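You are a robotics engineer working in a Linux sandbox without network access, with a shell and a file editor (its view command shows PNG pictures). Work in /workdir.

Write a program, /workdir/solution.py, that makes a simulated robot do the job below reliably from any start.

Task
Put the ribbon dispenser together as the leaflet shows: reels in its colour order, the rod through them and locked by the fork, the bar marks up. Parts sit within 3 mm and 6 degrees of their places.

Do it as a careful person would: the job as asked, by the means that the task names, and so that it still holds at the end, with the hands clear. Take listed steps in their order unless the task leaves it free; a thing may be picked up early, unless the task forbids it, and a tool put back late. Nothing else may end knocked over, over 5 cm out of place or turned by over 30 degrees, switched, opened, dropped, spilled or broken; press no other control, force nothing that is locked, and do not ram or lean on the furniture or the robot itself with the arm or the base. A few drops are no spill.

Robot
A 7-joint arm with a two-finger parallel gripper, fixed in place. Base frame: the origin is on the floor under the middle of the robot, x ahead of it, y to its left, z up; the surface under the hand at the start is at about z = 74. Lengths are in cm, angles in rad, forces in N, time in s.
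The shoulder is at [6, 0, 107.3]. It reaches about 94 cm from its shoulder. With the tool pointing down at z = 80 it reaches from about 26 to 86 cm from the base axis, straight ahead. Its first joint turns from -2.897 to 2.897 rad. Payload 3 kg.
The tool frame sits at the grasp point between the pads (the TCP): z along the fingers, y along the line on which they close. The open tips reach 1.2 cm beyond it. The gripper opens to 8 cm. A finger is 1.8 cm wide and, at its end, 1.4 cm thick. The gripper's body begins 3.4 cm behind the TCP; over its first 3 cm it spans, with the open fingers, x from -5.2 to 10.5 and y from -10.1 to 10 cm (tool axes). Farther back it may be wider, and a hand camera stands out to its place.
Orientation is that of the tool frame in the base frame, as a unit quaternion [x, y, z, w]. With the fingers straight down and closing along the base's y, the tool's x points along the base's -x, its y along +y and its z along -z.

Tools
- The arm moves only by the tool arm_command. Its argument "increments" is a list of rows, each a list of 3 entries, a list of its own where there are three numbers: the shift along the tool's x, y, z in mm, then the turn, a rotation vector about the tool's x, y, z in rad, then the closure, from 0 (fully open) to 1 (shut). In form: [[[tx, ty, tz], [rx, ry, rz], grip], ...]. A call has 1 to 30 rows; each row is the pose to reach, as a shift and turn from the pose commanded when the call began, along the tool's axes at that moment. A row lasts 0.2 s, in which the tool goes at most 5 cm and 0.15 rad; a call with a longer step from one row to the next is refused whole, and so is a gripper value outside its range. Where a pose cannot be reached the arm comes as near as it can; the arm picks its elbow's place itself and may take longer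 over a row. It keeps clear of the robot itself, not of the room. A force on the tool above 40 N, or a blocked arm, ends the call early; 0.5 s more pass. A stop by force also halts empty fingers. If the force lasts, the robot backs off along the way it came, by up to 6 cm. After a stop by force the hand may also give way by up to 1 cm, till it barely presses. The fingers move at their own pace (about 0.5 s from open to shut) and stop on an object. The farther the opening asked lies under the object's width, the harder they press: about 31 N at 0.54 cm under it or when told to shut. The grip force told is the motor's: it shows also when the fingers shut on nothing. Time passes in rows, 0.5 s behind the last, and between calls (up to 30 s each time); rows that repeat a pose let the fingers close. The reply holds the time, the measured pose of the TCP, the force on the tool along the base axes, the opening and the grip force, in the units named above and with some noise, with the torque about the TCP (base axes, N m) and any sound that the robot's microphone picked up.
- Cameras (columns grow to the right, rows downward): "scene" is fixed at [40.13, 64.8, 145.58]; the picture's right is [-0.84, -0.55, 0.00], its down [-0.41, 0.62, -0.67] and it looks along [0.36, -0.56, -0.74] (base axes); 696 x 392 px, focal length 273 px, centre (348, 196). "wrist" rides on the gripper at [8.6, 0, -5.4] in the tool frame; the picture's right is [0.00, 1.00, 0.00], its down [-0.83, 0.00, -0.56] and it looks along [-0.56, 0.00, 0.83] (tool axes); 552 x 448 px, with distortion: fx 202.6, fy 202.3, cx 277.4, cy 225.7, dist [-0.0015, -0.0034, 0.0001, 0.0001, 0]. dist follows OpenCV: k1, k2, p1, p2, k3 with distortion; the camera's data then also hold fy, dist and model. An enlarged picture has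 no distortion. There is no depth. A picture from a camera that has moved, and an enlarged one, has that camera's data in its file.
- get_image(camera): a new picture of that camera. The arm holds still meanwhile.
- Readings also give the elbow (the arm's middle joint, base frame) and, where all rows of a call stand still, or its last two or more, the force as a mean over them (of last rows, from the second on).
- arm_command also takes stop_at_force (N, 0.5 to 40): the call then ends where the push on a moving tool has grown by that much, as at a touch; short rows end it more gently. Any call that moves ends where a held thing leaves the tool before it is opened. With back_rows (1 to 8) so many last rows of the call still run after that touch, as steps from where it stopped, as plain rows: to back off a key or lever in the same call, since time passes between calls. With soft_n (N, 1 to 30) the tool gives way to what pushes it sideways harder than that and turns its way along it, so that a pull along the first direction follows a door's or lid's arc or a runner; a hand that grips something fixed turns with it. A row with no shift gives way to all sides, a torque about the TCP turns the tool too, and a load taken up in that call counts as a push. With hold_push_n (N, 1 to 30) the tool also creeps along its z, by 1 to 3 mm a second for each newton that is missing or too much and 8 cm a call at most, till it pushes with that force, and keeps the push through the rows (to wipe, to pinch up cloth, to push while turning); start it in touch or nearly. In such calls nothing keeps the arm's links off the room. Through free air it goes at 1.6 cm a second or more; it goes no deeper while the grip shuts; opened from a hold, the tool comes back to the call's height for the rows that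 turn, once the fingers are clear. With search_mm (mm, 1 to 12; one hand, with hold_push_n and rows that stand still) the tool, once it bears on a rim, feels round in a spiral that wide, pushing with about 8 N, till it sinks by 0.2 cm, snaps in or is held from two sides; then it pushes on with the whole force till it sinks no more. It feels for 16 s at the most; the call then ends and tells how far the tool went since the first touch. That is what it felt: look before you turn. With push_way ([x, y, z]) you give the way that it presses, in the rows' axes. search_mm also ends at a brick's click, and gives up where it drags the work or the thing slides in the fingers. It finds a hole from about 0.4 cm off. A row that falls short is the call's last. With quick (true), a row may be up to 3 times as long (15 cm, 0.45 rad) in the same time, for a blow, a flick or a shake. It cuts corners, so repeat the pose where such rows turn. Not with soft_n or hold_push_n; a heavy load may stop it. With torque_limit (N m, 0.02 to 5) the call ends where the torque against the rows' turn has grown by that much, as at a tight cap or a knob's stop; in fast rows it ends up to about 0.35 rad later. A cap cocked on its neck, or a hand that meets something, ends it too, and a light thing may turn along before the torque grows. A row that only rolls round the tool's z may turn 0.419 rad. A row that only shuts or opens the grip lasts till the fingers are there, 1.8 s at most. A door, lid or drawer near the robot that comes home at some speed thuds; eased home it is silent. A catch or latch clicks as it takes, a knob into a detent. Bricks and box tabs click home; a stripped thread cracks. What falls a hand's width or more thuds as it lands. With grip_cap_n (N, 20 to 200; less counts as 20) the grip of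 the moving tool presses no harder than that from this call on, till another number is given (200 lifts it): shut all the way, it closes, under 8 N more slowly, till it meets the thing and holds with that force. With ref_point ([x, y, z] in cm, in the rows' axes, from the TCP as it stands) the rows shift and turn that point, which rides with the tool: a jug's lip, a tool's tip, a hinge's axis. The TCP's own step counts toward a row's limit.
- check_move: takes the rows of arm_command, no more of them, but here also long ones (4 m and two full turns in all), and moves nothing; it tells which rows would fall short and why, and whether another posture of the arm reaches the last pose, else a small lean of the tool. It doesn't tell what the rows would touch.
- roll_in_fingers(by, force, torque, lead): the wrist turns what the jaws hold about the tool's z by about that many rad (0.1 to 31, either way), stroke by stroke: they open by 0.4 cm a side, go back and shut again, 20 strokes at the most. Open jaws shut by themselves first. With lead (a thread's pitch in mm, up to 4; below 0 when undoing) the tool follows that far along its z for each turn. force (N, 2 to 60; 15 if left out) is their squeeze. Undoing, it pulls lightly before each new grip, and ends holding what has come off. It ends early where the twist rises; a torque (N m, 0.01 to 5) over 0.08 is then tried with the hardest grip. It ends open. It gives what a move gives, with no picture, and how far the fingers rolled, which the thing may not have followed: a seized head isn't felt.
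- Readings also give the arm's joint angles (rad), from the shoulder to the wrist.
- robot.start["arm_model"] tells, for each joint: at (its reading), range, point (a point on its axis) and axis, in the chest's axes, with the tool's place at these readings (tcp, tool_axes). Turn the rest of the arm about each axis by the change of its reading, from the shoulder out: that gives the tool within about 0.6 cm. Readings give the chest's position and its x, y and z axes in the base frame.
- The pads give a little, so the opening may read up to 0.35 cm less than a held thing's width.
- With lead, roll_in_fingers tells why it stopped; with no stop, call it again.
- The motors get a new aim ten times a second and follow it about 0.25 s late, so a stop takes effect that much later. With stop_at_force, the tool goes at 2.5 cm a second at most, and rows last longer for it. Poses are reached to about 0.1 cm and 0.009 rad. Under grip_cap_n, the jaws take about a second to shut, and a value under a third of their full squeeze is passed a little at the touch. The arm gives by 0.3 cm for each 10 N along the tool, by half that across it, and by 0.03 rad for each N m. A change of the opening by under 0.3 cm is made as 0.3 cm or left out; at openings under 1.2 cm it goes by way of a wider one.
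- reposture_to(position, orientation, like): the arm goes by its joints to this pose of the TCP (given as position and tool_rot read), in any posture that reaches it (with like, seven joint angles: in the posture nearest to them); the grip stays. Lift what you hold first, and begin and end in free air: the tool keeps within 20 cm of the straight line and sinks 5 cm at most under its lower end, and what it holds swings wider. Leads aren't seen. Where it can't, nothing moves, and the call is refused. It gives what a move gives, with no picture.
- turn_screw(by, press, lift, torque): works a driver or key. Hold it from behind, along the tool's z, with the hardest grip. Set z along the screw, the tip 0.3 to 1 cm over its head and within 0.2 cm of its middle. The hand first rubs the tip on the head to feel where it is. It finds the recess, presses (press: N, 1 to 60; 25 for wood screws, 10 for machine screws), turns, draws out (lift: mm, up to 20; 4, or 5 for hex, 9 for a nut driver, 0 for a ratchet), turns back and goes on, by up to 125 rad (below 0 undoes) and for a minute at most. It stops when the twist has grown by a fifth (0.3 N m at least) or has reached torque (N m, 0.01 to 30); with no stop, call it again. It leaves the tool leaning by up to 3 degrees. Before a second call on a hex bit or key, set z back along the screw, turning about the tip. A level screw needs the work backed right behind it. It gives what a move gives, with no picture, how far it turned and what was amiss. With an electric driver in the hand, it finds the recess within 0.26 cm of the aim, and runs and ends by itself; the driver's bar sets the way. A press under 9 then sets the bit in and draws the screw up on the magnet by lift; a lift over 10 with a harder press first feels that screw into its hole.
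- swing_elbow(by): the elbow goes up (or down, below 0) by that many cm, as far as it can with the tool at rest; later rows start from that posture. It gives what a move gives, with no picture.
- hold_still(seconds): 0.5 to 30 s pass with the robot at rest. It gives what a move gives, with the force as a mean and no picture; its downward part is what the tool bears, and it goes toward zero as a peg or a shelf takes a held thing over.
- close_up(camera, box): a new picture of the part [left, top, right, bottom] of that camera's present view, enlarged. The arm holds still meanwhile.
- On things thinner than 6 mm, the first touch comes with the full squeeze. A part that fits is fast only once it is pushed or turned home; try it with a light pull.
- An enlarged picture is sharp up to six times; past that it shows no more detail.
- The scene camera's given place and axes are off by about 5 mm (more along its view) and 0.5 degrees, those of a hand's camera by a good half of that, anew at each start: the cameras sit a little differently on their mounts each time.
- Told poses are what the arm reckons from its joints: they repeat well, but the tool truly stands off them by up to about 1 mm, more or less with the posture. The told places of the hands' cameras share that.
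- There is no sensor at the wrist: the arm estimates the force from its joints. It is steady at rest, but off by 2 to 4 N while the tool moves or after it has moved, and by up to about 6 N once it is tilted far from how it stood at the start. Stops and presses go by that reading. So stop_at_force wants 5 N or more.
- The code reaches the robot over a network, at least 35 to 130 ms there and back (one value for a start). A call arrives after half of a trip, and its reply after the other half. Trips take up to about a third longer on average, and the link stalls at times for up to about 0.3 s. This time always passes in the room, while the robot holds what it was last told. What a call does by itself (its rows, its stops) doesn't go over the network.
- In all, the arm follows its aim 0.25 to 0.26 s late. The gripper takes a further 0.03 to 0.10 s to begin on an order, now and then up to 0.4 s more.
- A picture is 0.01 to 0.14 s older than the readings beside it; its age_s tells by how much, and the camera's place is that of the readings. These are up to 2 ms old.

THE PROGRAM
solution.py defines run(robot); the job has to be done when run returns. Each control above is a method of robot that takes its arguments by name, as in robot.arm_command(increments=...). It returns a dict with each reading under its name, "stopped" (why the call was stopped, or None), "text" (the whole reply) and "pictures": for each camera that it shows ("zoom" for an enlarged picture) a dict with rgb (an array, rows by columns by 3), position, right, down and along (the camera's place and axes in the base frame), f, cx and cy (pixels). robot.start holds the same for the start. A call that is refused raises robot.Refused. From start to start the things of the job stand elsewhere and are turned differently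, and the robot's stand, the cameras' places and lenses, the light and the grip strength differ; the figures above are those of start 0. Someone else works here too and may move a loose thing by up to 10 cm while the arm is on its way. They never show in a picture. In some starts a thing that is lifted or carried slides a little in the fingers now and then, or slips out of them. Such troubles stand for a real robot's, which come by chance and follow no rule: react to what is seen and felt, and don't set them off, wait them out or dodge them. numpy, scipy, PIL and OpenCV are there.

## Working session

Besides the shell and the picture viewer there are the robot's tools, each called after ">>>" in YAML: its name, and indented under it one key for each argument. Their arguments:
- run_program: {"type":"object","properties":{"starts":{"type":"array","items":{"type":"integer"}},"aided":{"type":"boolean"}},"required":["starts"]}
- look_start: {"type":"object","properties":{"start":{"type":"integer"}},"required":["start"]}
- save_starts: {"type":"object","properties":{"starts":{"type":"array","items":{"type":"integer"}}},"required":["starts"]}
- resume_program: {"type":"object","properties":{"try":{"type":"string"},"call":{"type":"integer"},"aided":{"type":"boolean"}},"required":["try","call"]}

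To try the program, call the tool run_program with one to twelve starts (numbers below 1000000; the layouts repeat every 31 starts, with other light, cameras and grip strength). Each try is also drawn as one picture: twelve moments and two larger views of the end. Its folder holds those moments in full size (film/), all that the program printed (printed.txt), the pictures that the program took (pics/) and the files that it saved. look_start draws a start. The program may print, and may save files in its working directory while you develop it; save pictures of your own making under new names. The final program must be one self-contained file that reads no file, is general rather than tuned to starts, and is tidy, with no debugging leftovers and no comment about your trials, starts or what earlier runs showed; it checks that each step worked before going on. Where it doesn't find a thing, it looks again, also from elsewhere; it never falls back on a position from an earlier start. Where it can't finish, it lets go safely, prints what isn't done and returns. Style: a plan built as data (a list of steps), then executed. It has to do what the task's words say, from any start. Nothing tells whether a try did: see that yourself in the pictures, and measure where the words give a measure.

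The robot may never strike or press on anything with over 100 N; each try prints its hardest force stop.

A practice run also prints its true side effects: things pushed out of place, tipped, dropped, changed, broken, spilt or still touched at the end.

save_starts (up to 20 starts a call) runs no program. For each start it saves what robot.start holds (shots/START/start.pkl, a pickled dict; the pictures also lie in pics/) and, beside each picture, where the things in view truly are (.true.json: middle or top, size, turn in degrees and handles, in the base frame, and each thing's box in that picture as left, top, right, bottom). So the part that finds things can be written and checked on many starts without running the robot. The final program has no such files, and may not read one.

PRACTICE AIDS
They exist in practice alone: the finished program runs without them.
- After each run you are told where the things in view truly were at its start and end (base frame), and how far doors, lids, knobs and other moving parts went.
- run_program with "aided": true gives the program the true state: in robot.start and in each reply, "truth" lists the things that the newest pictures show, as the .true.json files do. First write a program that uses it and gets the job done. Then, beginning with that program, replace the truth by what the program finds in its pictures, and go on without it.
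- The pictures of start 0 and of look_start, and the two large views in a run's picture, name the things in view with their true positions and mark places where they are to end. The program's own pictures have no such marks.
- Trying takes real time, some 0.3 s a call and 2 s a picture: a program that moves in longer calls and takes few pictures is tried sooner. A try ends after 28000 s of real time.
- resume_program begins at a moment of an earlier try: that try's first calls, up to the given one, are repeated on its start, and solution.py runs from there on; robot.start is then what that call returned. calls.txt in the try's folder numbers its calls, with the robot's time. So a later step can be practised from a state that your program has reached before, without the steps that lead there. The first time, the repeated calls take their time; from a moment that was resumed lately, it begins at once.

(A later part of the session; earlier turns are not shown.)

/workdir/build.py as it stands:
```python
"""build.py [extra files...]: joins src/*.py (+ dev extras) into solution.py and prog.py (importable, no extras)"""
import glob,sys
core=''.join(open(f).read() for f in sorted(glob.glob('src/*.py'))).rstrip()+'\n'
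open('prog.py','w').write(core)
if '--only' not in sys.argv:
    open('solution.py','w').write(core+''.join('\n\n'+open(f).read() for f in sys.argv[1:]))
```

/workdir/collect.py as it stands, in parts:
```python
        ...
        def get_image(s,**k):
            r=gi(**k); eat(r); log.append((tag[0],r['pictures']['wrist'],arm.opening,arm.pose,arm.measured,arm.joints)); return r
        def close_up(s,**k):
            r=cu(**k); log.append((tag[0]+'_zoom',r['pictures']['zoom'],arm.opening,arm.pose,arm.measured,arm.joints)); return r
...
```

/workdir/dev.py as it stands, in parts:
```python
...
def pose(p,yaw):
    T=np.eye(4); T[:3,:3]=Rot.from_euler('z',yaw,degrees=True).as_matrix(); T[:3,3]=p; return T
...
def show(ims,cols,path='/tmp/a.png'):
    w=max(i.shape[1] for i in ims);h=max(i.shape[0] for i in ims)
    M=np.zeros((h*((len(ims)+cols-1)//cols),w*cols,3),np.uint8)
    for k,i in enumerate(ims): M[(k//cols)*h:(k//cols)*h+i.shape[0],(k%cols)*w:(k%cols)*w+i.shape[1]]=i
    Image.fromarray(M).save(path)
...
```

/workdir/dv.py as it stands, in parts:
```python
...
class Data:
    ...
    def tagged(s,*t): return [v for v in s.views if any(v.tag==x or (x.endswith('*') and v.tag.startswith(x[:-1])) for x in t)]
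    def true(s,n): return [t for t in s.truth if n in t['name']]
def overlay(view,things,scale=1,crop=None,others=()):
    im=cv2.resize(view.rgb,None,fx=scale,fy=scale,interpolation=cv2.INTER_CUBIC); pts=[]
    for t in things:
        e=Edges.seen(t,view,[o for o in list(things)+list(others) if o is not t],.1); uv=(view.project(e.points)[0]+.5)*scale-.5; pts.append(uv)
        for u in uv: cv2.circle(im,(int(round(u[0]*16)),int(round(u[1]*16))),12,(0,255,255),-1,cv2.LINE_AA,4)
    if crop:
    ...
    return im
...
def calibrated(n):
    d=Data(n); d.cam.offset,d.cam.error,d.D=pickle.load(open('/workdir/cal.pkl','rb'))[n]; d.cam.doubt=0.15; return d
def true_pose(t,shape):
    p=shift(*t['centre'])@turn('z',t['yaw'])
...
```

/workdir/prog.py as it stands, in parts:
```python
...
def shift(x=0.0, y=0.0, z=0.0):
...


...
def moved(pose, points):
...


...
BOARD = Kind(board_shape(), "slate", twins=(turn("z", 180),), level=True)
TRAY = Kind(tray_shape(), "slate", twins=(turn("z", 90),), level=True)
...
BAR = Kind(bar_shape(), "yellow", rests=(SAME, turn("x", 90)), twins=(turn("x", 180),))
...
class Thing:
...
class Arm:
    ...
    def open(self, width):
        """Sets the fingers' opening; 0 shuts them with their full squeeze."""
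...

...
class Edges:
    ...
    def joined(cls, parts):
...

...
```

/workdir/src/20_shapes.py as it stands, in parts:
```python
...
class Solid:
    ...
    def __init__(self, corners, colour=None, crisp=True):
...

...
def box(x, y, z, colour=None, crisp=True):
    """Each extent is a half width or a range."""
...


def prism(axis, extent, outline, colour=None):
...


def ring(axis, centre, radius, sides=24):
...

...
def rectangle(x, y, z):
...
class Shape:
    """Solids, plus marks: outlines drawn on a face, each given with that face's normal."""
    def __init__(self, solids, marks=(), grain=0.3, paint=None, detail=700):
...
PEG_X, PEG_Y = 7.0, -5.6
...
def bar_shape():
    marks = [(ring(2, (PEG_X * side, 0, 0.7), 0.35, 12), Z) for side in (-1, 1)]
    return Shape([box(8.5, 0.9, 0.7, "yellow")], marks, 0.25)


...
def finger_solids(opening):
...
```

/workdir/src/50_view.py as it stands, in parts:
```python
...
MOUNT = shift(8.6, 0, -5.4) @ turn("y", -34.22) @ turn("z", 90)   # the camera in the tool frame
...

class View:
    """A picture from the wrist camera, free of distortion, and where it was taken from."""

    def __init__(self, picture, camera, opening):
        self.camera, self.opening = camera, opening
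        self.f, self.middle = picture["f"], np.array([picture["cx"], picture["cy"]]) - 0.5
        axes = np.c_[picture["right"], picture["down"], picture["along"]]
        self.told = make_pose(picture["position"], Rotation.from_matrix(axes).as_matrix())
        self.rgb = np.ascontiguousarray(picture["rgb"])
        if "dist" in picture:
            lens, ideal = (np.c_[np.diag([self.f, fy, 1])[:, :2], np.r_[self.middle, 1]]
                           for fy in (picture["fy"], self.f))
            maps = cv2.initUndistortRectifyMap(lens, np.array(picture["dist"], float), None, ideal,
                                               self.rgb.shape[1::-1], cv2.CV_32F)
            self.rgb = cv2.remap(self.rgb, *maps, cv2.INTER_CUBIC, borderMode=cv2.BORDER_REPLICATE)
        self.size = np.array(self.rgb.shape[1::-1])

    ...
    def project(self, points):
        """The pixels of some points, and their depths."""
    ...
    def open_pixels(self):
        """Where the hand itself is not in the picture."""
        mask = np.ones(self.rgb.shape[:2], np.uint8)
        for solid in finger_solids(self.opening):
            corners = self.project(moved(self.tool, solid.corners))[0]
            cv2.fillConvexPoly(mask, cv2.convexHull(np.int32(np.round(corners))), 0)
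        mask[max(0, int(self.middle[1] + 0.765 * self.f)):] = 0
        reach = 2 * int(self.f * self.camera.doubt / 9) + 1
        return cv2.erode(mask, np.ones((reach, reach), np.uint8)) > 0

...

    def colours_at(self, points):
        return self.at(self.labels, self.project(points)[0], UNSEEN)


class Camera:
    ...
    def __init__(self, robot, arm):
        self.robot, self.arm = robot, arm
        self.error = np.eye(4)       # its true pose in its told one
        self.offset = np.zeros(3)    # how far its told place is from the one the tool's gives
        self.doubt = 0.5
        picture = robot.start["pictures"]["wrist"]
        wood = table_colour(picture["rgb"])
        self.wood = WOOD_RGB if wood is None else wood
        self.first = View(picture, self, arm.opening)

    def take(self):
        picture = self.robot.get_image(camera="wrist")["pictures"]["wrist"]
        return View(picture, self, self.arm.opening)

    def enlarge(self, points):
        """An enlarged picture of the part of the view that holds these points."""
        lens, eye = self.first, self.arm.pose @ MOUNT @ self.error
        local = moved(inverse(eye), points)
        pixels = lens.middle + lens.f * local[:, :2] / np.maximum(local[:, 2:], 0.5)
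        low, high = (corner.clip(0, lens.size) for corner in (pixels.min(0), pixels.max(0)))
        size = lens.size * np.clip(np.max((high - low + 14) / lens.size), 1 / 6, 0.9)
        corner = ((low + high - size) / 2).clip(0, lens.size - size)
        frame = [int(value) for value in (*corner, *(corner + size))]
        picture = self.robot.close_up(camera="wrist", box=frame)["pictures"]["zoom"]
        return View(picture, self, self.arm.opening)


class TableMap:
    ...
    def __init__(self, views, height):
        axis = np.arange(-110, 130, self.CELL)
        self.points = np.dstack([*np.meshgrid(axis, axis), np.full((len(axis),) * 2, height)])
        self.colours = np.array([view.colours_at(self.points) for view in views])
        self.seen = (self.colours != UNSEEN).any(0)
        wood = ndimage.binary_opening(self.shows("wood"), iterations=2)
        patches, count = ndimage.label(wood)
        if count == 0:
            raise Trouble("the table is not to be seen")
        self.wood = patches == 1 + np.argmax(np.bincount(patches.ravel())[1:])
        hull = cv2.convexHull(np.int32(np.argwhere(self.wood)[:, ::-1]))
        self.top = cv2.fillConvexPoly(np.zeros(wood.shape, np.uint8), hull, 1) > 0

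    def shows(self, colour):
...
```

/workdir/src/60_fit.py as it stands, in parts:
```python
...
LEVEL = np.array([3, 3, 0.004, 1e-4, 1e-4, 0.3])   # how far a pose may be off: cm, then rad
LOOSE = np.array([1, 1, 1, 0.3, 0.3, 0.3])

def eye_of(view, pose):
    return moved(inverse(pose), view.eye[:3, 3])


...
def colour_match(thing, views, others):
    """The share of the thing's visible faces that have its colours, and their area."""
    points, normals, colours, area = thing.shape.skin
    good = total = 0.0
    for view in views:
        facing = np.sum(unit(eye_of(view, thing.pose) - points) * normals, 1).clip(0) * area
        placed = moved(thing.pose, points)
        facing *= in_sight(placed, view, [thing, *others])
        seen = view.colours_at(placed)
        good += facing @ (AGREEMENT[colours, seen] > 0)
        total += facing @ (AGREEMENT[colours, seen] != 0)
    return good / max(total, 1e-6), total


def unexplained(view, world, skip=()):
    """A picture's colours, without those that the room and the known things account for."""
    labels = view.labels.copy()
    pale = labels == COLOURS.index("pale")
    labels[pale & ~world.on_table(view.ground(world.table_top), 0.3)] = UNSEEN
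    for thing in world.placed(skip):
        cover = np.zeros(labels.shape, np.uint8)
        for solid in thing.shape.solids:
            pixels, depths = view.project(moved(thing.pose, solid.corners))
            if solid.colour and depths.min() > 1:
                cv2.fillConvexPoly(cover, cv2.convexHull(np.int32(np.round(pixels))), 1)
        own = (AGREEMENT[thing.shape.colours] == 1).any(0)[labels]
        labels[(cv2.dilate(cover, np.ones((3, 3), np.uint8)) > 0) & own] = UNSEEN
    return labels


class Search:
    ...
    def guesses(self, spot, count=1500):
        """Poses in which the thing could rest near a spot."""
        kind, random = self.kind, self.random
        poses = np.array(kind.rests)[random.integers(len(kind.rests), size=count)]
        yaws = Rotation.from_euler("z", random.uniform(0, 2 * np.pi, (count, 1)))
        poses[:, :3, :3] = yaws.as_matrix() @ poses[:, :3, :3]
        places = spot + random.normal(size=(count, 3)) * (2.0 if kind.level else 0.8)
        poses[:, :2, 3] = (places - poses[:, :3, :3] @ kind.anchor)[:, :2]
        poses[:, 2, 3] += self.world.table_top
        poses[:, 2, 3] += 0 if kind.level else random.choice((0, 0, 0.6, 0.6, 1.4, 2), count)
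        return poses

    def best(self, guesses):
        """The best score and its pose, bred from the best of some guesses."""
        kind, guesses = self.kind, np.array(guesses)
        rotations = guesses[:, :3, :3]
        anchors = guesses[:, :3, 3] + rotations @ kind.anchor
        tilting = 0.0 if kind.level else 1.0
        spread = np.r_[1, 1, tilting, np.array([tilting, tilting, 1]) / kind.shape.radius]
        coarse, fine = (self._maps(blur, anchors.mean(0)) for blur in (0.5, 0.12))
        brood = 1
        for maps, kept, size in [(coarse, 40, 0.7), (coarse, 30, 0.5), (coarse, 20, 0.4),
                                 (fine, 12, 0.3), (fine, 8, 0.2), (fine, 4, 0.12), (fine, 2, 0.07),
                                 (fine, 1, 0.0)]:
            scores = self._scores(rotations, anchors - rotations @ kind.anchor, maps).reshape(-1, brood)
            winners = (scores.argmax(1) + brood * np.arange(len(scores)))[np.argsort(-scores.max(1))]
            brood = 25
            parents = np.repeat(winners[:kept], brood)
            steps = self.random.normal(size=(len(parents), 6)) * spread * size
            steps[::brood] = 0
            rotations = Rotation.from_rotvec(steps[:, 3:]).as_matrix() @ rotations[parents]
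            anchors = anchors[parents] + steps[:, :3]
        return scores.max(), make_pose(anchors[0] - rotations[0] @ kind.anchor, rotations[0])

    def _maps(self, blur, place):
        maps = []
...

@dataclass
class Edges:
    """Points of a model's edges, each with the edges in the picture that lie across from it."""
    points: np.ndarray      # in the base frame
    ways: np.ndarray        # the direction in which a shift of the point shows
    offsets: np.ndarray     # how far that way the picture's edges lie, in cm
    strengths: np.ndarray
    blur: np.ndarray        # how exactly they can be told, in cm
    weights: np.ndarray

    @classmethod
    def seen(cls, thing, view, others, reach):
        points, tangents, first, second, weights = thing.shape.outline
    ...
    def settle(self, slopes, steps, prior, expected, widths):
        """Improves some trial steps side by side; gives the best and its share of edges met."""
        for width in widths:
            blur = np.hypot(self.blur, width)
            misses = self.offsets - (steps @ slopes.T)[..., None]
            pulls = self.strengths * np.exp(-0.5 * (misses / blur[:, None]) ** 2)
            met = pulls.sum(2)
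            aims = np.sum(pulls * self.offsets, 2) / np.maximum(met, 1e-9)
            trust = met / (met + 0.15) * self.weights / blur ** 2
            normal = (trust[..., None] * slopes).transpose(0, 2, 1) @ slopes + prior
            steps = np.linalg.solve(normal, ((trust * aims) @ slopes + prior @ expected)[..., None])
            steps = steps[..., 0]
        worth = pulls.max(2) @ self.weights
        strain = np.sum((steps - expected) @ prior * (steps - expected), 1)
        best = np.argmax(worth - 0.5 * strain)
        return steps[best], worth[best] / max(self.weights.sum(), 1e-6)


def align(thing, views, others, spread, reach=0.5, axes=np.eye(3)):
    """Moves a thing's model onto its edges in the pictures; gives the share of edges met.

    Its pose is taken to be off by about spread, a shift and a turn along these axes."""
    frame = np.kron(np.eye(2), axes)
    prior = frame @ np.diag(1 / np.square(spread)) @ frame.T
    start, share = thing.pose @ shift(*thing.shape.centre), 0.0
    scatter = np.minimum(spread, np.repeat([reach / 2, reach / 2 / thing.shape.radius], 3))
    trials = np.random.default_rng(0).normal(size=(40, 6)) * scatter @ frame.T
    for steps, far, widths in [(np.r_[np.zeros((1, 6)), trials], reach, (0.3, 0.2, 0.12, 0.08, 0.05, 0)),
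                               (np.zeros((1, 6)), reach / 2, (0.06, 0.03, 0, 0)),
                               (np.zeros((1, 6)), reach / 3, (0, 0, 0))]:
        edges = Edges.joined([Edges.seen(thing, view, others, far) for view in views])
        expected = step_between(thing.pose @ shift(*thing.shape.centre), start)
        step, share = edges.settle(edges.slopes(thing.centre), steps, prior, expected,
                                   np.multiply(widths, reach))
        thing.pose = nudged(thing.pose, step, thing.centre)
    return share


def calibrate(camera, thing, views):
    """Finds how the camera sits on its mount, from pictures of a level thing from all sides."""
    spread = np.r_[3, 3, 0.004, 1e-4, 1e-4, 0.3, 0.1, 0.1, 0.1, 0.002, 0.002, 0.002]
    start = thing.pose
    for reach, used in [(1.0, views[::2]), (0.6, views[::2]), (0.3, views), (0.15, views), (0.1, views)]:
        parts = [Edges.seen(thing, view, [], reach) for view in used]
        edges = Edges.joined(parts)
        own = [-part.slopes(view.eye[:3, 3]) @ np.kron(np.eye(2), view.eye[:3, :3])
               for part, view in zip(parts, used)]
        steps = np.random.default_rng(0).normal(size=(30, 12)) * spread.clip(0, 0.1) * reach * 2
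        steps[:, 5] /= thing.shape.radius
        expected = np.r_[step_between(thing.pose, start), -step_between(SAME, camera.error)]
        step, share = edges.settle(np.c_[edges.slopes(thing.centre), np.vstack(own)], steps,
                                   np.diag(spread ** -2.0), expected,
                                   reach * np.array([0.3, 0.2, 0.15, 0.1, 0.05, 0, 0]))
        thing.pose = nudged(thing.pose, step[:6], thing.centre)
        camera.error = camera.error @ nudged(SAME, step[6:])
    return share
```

```bash
cd /workdir && python3 - <<'E'
s=open('src/60_fit.py').read()
s=s.replace('''        poses[:, 2, 3] += 0 if kind.level else random.choice((0, 0, 0.6, 0.6, 1.4, 2), count)
''','''        if not kind.level:
            poses[:, 2, 3] += random.choice((0, 0, 0, 0.6, 0.6, 1.4, 2, 3.2, 5.4), count)
''')
s=s.replace('''            anchors = anchors[parents] + steps[:, :3]
''','''            anchors = anchors[parents] + steps[:, :3]
            lowest = anchors[:, 2] + (rotations[:, 2] @ (kind.shape.corners - kind.anchor).T).min(1)
            anchors[:, 2] += (self.world.table_top - 0.3 - lowest).clip(0)
''')
s=s.replace('''        return steps[best], worth[best] / max(self.weights.sum(), 1e-6)
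''','''        return steps[best], Support(worth[best], self.weights.sum())
''')
s=s.replace('"""Improves some trial steps side by side; gives the best and its share of edges met."""','"""Improves some trial steps side by side; gives the best, and how its edges are met."""')
s=s.replace('''def eye_of(''','''@dataclass
class Support:
    """How much of what should show of a thing does show: lengths of edge, or areas."""
    met: float
    due: float

    @property
    def share(self):
        return self.met / max(self.due, 1e-6)


def eye_of(''',1)
s=s.replace('''"""The share of the thing's visible faces that have its colours, and their area."""''','''"""How much of the thing's visible faces has its colours."""''')
s=s.replace("    return good / max(total, 1e-6), total\n","    return Support(good, total)\n")
s=s.replace("gives the share of edges met.\n\n    Its","tells how they are met.\n\n    Its")
s=s.replace("start, share = thing.pose @ shift(*thing.shape.centre), 0.0","start = thing.pose @ shift(*thing.shape.centre)")
s=s.replace("step, share =","step, support =").replace("return share","return support")
s=s.replace("for reach, used in [(1.0, views[::2]), (0.6, views[::2]), (0.3, views), (0.15, views), (0.1, views)]:\n        parts = [Edges.seen(thing, view, [], reach) for view in used]","for reach in (1.0, 0.6, 0.3, 0.15, 0.1):\n        parts = [Edges.seen(thing, view, [], reach) for view in views]").replace("zip(parts, used)","zip(parts, views)")
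s=s.replace("np.r_[3, 3, 0.004, 1e-4, 1e-4, 0.3, 0.1,","np.r_[3, 3, 0.02, 1e-4, 1e-4, 0.3, 0.1,")
open('src/60_fit.py','w').write(s)

s=open('src/20_shapes.py').read()
s=s.replace('''    marks = [(ring(2, (PEG_X * side, 0, 0.7), 0.35, 12), Z) for side in (-1, 1)]
''','''    marks = [(ring(2, (x, 0, 0.7 * side), 0.35, 12), side * Z)
             for x in (-PEG_X, PEG_X) for side in (-1, 1)]
    marks += [(np.array([(x, -0.6, 0.7), (x, 0.6, 0.7)]), Z) for x in np.arange(-5.5, 6)]
''')
open('src/20_shapes.py','w').write(s)

s=open('src/50_view.py').read()
s=s.replace('''    def __init__(self, picture, camera, opening):
        self.camera, self.opening = camera, opening
''','''    def __init__(self, picture, camera, opening, load=()):
        self.picture, self.camera, self.opening = picture, camera, opening
        self.load = load    # the corners of what the hand holds, solid by solid, in the tool frame
''')
s=s.replace('''        """Where the hand itself is not in the picture."""
        mask = np.ones(self.rgb.shape[:2], np.uint8)
        for solid in finger_solids(self.opening):
            corners = self.project(moved(self.tool, solid.corners))[0]
            cv2.fillConvexPoly(mask, cv2.convexHull(np.int32(np.round(corners))), 0)
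''','''        """Where neither the hand nor its load is in the picture."""
        mask = np.ones(self.rgb.shape[:2], np.uint8)
        for corners in [solid.corners for solid in finger_solids(self.opening)] + list(self.load):
            fill_hull(mask, self.project(moved(self.tool, corners))[0], 0)
''')
s=s.replace('''class View:''','''def fill_hull(image, pixels, value):
    return cv2.fillConvexPoly(image, cv2.convexHull(np.int32(np.round(pixels))), value)


class View:''')
s=s.replace('''    def colours_at(self, points):''','''    def with_load(self):
        """The same picture, with what the hand holds left in it."""
        return View(self.picture, self.camera, self.opening)

    def colours_at(self, points):''')
s=s.replace('''        self.first = View(picture, self, arm.opening)

    def take(self):
        picture = self.robot.get_image(camera="wrist")["pictures"]["wrist"]
        return View(picture, self, self.arm.opening)
''','''        self.offsets = []
        self.first = self._view(picture)

    def _view(self, picture):
        world = self.arm.world
        solids = world.held.shape.solids if world.held else ()
        view = View(picture, self, self.arm.opening,
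                    [moved(world.grip, solid.corners) for solid in solids])
        self.offsets.append(view.told[:3, 3] - (self.arm.measured @ MOUNT)[:3, 3])
        return view

    def take(self):
        return self._view(self.robot.get_image(camera="wrist")["pictures"]["wrist"])
''')
s=s.replace('''        picture = self.robot.close_up(camera="wrist", box=frame)["pictures"]["zoom"]
        return View(picture, self, self.arm.opening)
''','''        return self._view(self.robot.close_up(camera="wrist", box=frame)["pictures"]["zoom"])
''')
s=s.replace('''        hull = cv2.convexHull(np.int32(np.argwhere(self.wood)[:, ::-1]))
        self.top = cv2.fillConvexPoly(np.zeros(wood.shape, np.uint8), hull, 1) > 0
''','''        self.top = fill_hull(np.zeros(wood.shape, np.uint8), np.argwhere(self.wood)[:, ::-1], 1) > 0
''')
open('src/50_view.py','w').write(s)
s=open('src/60_fit.py').read()
s=s.replace("cv2.fillConvexPoly(cover, cv2.convexHull(np.int32(np.round(pixels))), 1)","fill_hull(cover, pixels, 1)")
open('src/60_fit.py','w').write(s)
E
cat > /tmp/q2.py <<'E'
import sys; sys.path.insert(0,'/workdir')
from dv import *
def rect(v,F,u,w,s=60):
    A,B=np.meshgrid(np.arange(u[0],u[1],1/s),np.arange(w[1],w[0],-1/s)); uv=np.float32(v.project(moved(F,np.dstack([A,B,0*A])))[0])
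    im=cv2.remap(v.rgb,uv,None,cv2.INTER_CUBIC)
    for x in range(int(u[0]),int(u[1])+1):
        for y in range(int(w[0]),int(w[1])+1): cv2.drawMarker(im,(int((x-u[0])*s),int((w[1]-y)*s)),(0,255,255),cv2.MARKER_CROSS,5,1)
    return im
d=calibrated(3); ims=[]
V=d.tagged('measuring bar'); T=Thing('',BAR.shape,true_pose(d.true('bar')[0],BAR.shape)); print(align(T,V,[],LOOSE))
ims.append(rect(V[0],T.pose@shift(z=.7),(-9,9),(-2,2),50))
V=d.tagged('reel divider'); T=Thing('',BOARD.shape,true_pose(d.true('board')[0],BOARD.shape)); print(align(T,V,[],LEVEL))
ims.append(overlay(V[0],[T],1.7)); ims.append(overlay(V[1],[T],1.7))
V=d.tagged('ribbon reel'); T=Thing('',TRAY.shape,true_pose(d.true('tray')[0],TRAY.shape)); print(align(T,V,[],LEVEL))
ims.append(overlay(V[-1],[T],1.7))
show(ims,2)
E
python3 build.py --only; python3 /tmp/q2.py
```

```text
Support(met=np.float64(87.94957446533087), due=np.float64(126.40336949839217))
Support(met=np.float64(107.68246882555884), due=np.float64(240.7939856174383))
Support(met=np.float64(386.8738053395763), due=np.float64(923.8271195226807))
```

View /tmp/a.png

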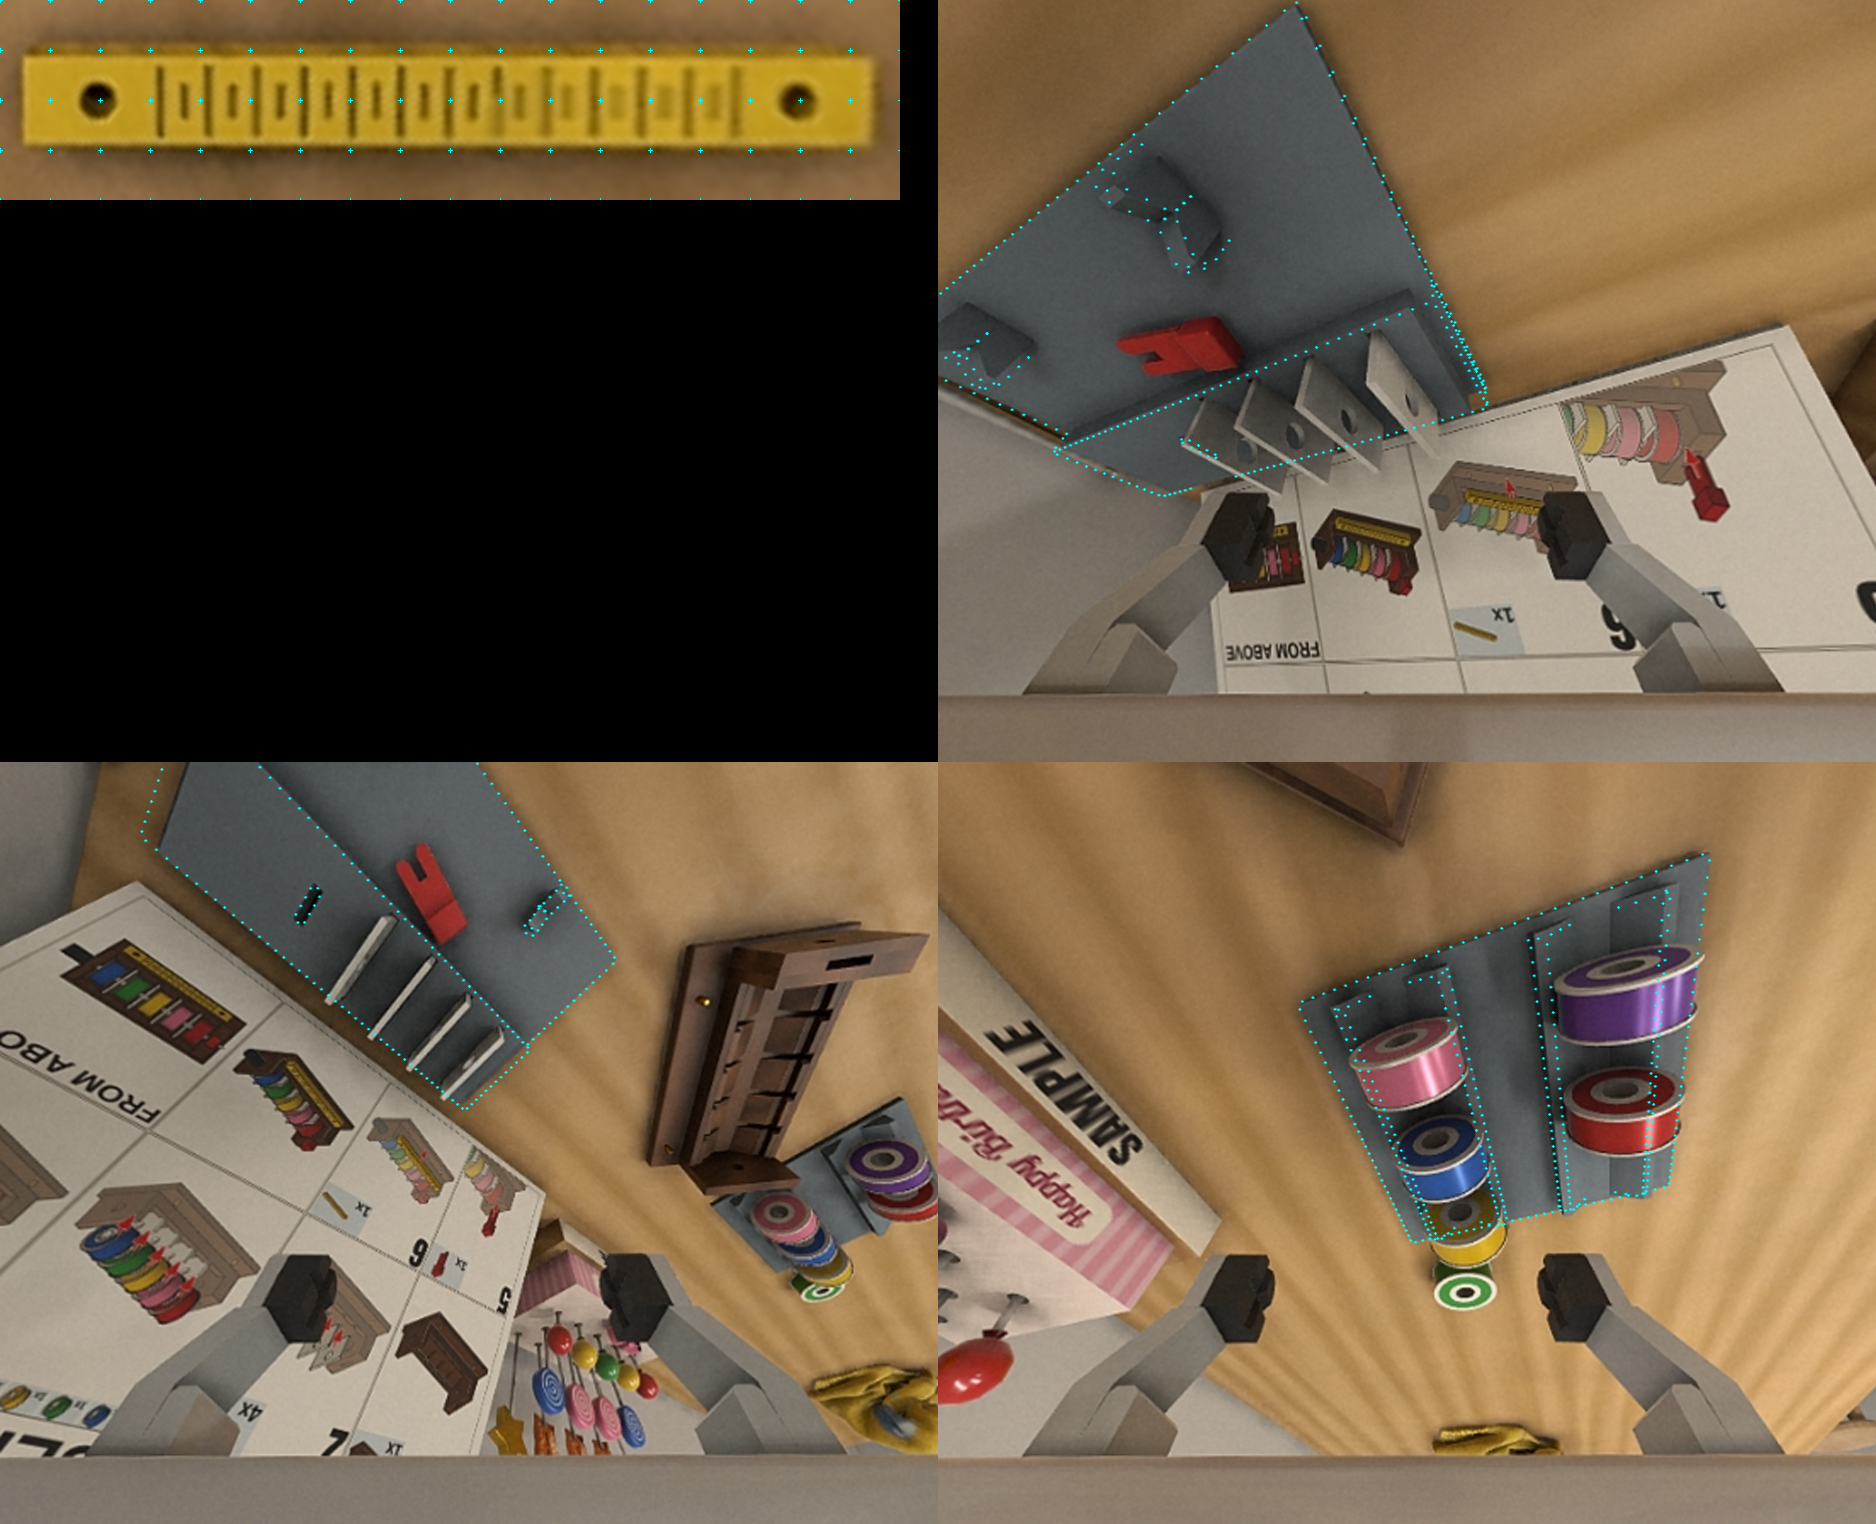

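```bash
cd /workdir && cat >> dv.py <<'E'
def tune(factory,p,cases,steps=(.2,.1,.05),spread=LEVEL):
    """cases: list of [pose, views, others]; coordinate ascent on edges met"""
    def score(p,realign=False):
        sh=factory(**p); tot=0
        for c in cases:
            T=Thing('',sh,c[0])
            if realign: align(T,c[1],c[2],spread,.3); c[0]=T.pose
            e=Edges.joined([Edges.seen(T,v,c[2],.2) for v in c[1]])
            tot+=((e.strengths*np.exp(-.5*(e.offsets/np.hypot(e.blur,w)[:,None])**2)).max(1)-.1)@e.weights
        return tot
    for st in steps:
        w=st/3; best=score(p,True)
        for k in p:
            for sg in(1,-1):
                while True:
                    q=dict(p); q[k]=round(q[k]+sg*st,3); s=score(q)
                    if s<=best: break
                    best,p=s,q
        print(round(best),p)
    return p
E
cat > /tmp/q2.py <<'E'
import sys; sys.path.insert(0,'/workdir')
from dv import *
def board(bx=12.5,y0=.2,y1=8.1,top=2.05,rx=7,rw=.4,ry=6.5,r0=2.2,r1=1.4,z1=3.1,r2=2.0,z2=2.5,pl=.6):
    solids = [box(13.5, 8.5, (0, pl), "slate"), box(bx, (y0, y1), (pl, top), "slate")]
    rest = np.array([(0, 0.6), (0, r0), (r1, z1), (r2, z2), (r2-1.4, 0.6)])
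    solids += [prism(0, (x - rw, x + rw), rest * (side, 1) - (ry, 0), "slate") for x in (-rx, rx) for side in (-1, 1)]
    return Shape(solids, [(rectangle((4.18, 4.82), (2.9, 5.5), top), Z)], 0.4)
import inspect
cases=[]
for n in (0,1,3,6,7,13):
    d=calibrated(n); cases.append([true_pose(d.true('board')[0],BOARD.shape),d.tagged('reel divider','reel rod','locking fork'),[]])
p=tune(board,{k:v.default for k,v in inspect.signature(board).parameters.items()},cases)
show([overlay(v,[Thing('',board(**p),c[0])],1.7) for c in cases[1:5:3] for v in c[1][:2]],2)
E
time python3 /tmp/q2.py
```

```text
2111 {'bx': 12.5, 'y0': 0.2, 'y1': 8.1, 'top': 2.05, 'rx': 7, 'rw': 0.4, 'ry': 6.7, 'r0': 2.6, 'r1': 1.4, 'z1': 2.9, 'r2': 1.6, 'z2': 2.7, 'pl': 0.4}
1974 {'bx': 12.5, 'y0': 0.2, 'y1': 8.1, 'top': 2.05, 'rx': 7, 'rw': 0.4, 'ry': 6.6, 'r0': 2.5, 'r1': 1.4, 'z1': 3.1, 'r2': 1.6, 'z2': 2.7, 'pl': 0.5}
1994 {'bx': 12.45, 'y0': 0.15, 'y1': 8.15, 'top': 2.05, 'rx': 7, 'rw': 0.4, 'ry': 6.6, 'r0': 2.45, 'r1': 1.4, 'z1': 3.1, 'r2': 1.55, 'z2': 2.7, 'pl': 0.5}
real	0m16.762s
user	0m16.709s
sys	0m0.531s
```

View /tmp/a.png

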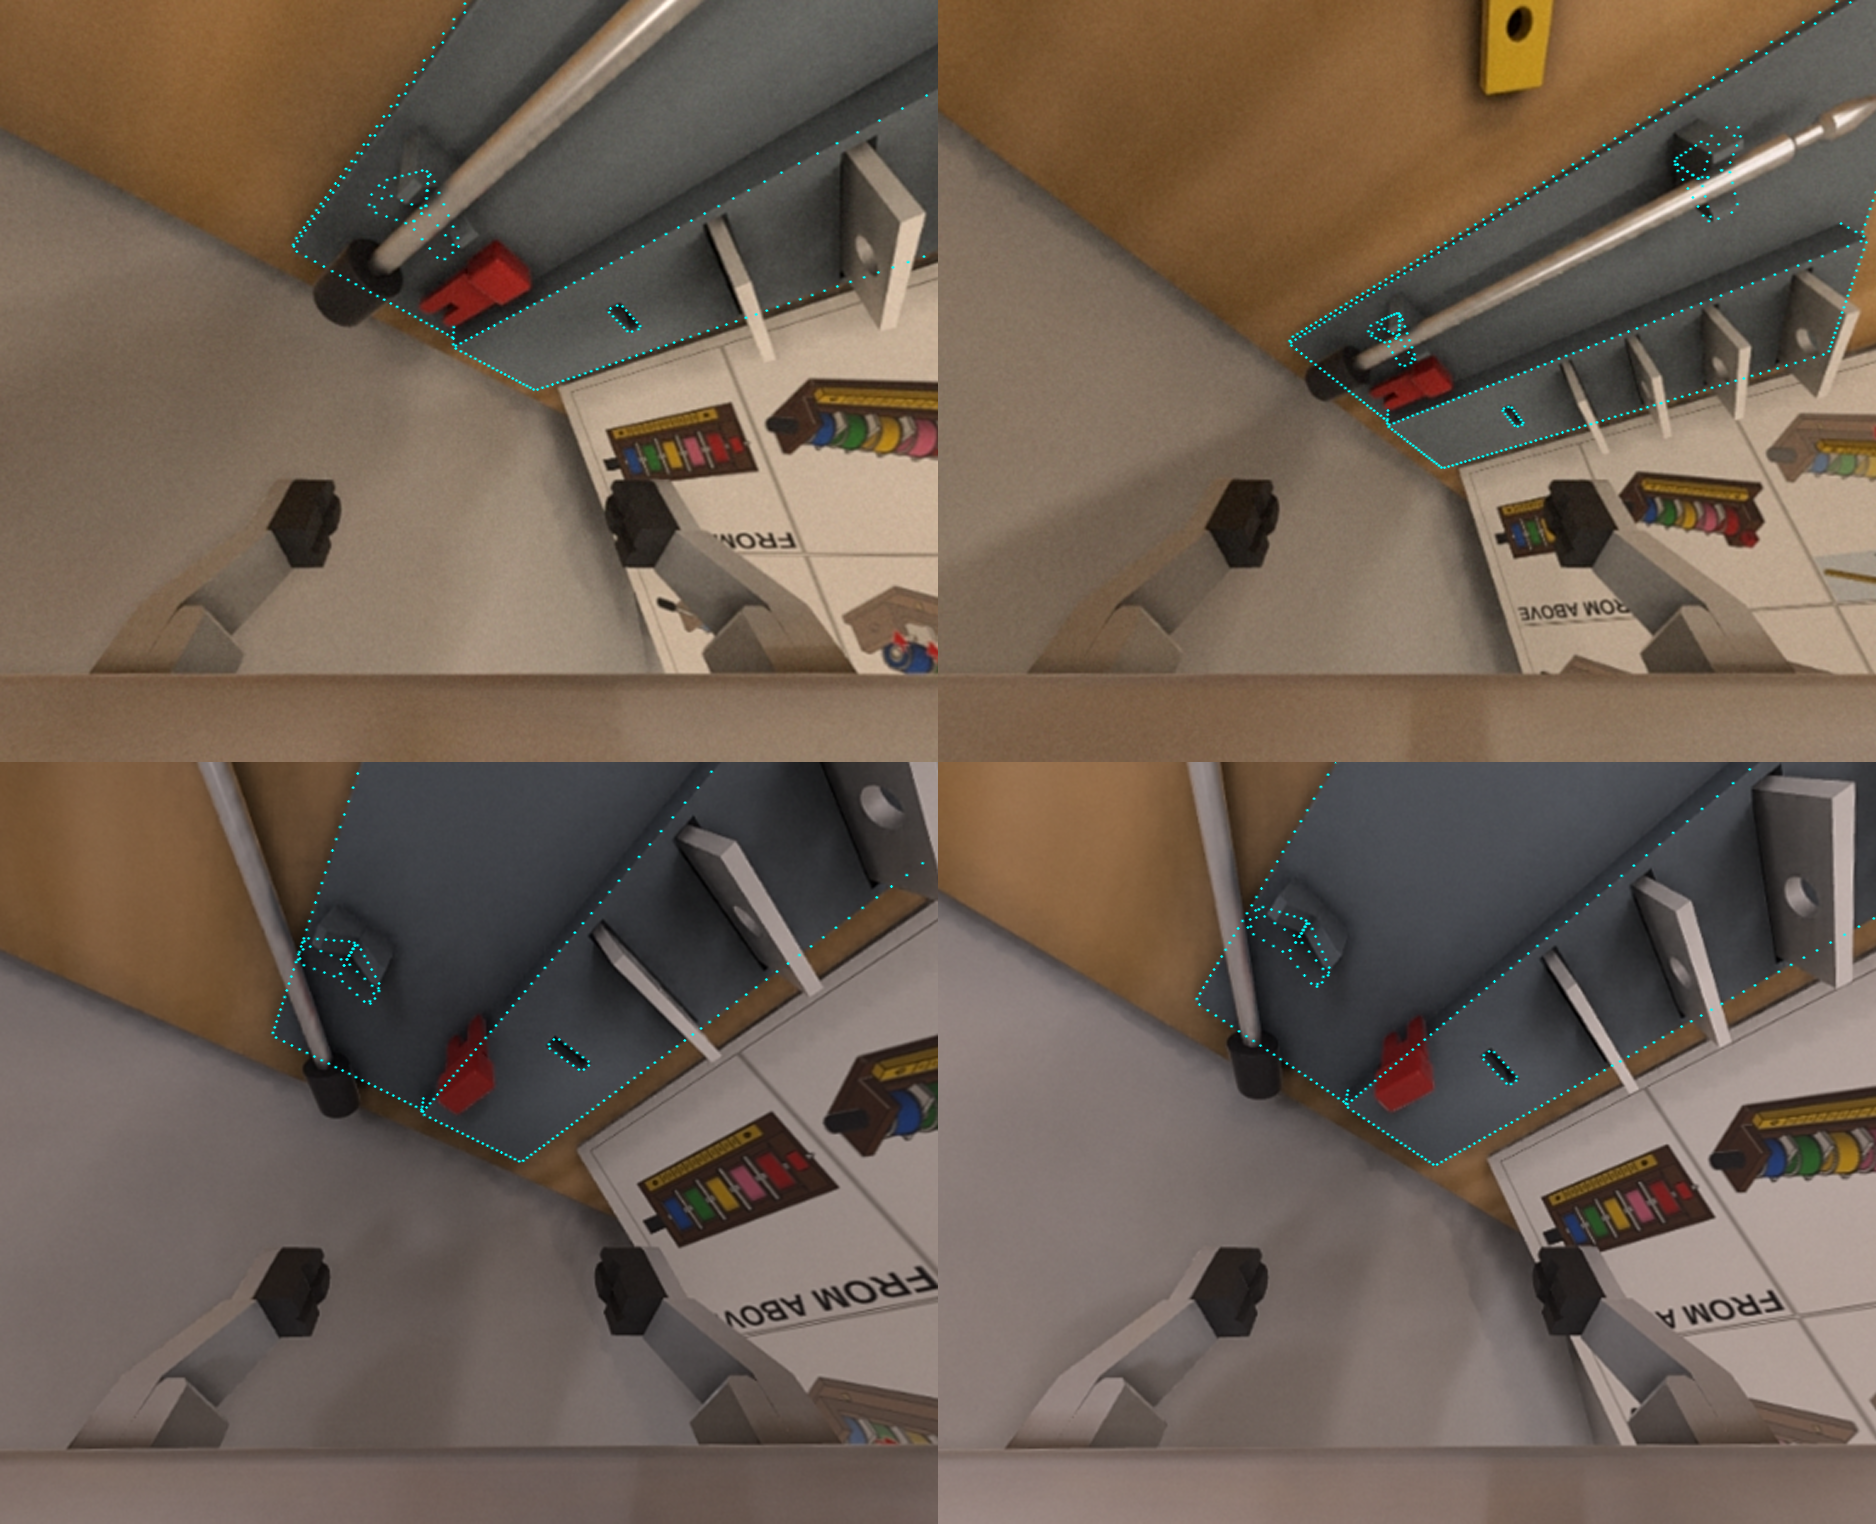

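```bash
cd /workdir && sed -i 's/y0=.2,y1=8.1,top=2.05,rx=7,rw=.4,ry=6.5,r0=2.2,r1=1.4,z1=3.1,r2=2.0,z2=2.5,pl=.6/y0=.15,y1=8.15,top=2.05,rx=6,rw=.4,ry=6.2,r0=2.2,r1=1.4,z1=3.1,r2=2.0,z2=2.5,pl=.6/; s/^show(.*/show([overlay(c[1][k],[Thing("",board(**p),c[0])],1.3) for c,k in ((cases[2],0),(cases[2],4),(cases[4],0))],3)/' /tmp/q2.py && python3 /tmp/q2.py | tail -1
```

```text
2020 {'bx': 12.45, 'y0': 0.15, 'y1': 8.15, 'top': 2.05, 'rx': 6.2, 'rw': 0.4, 'ry': 6.65, 'r0': 2.2, 'r1': 1.4, 'z1': 2.9, 'r2': 1.55, 'z2': 2.6, 'pl': 0.5}
```

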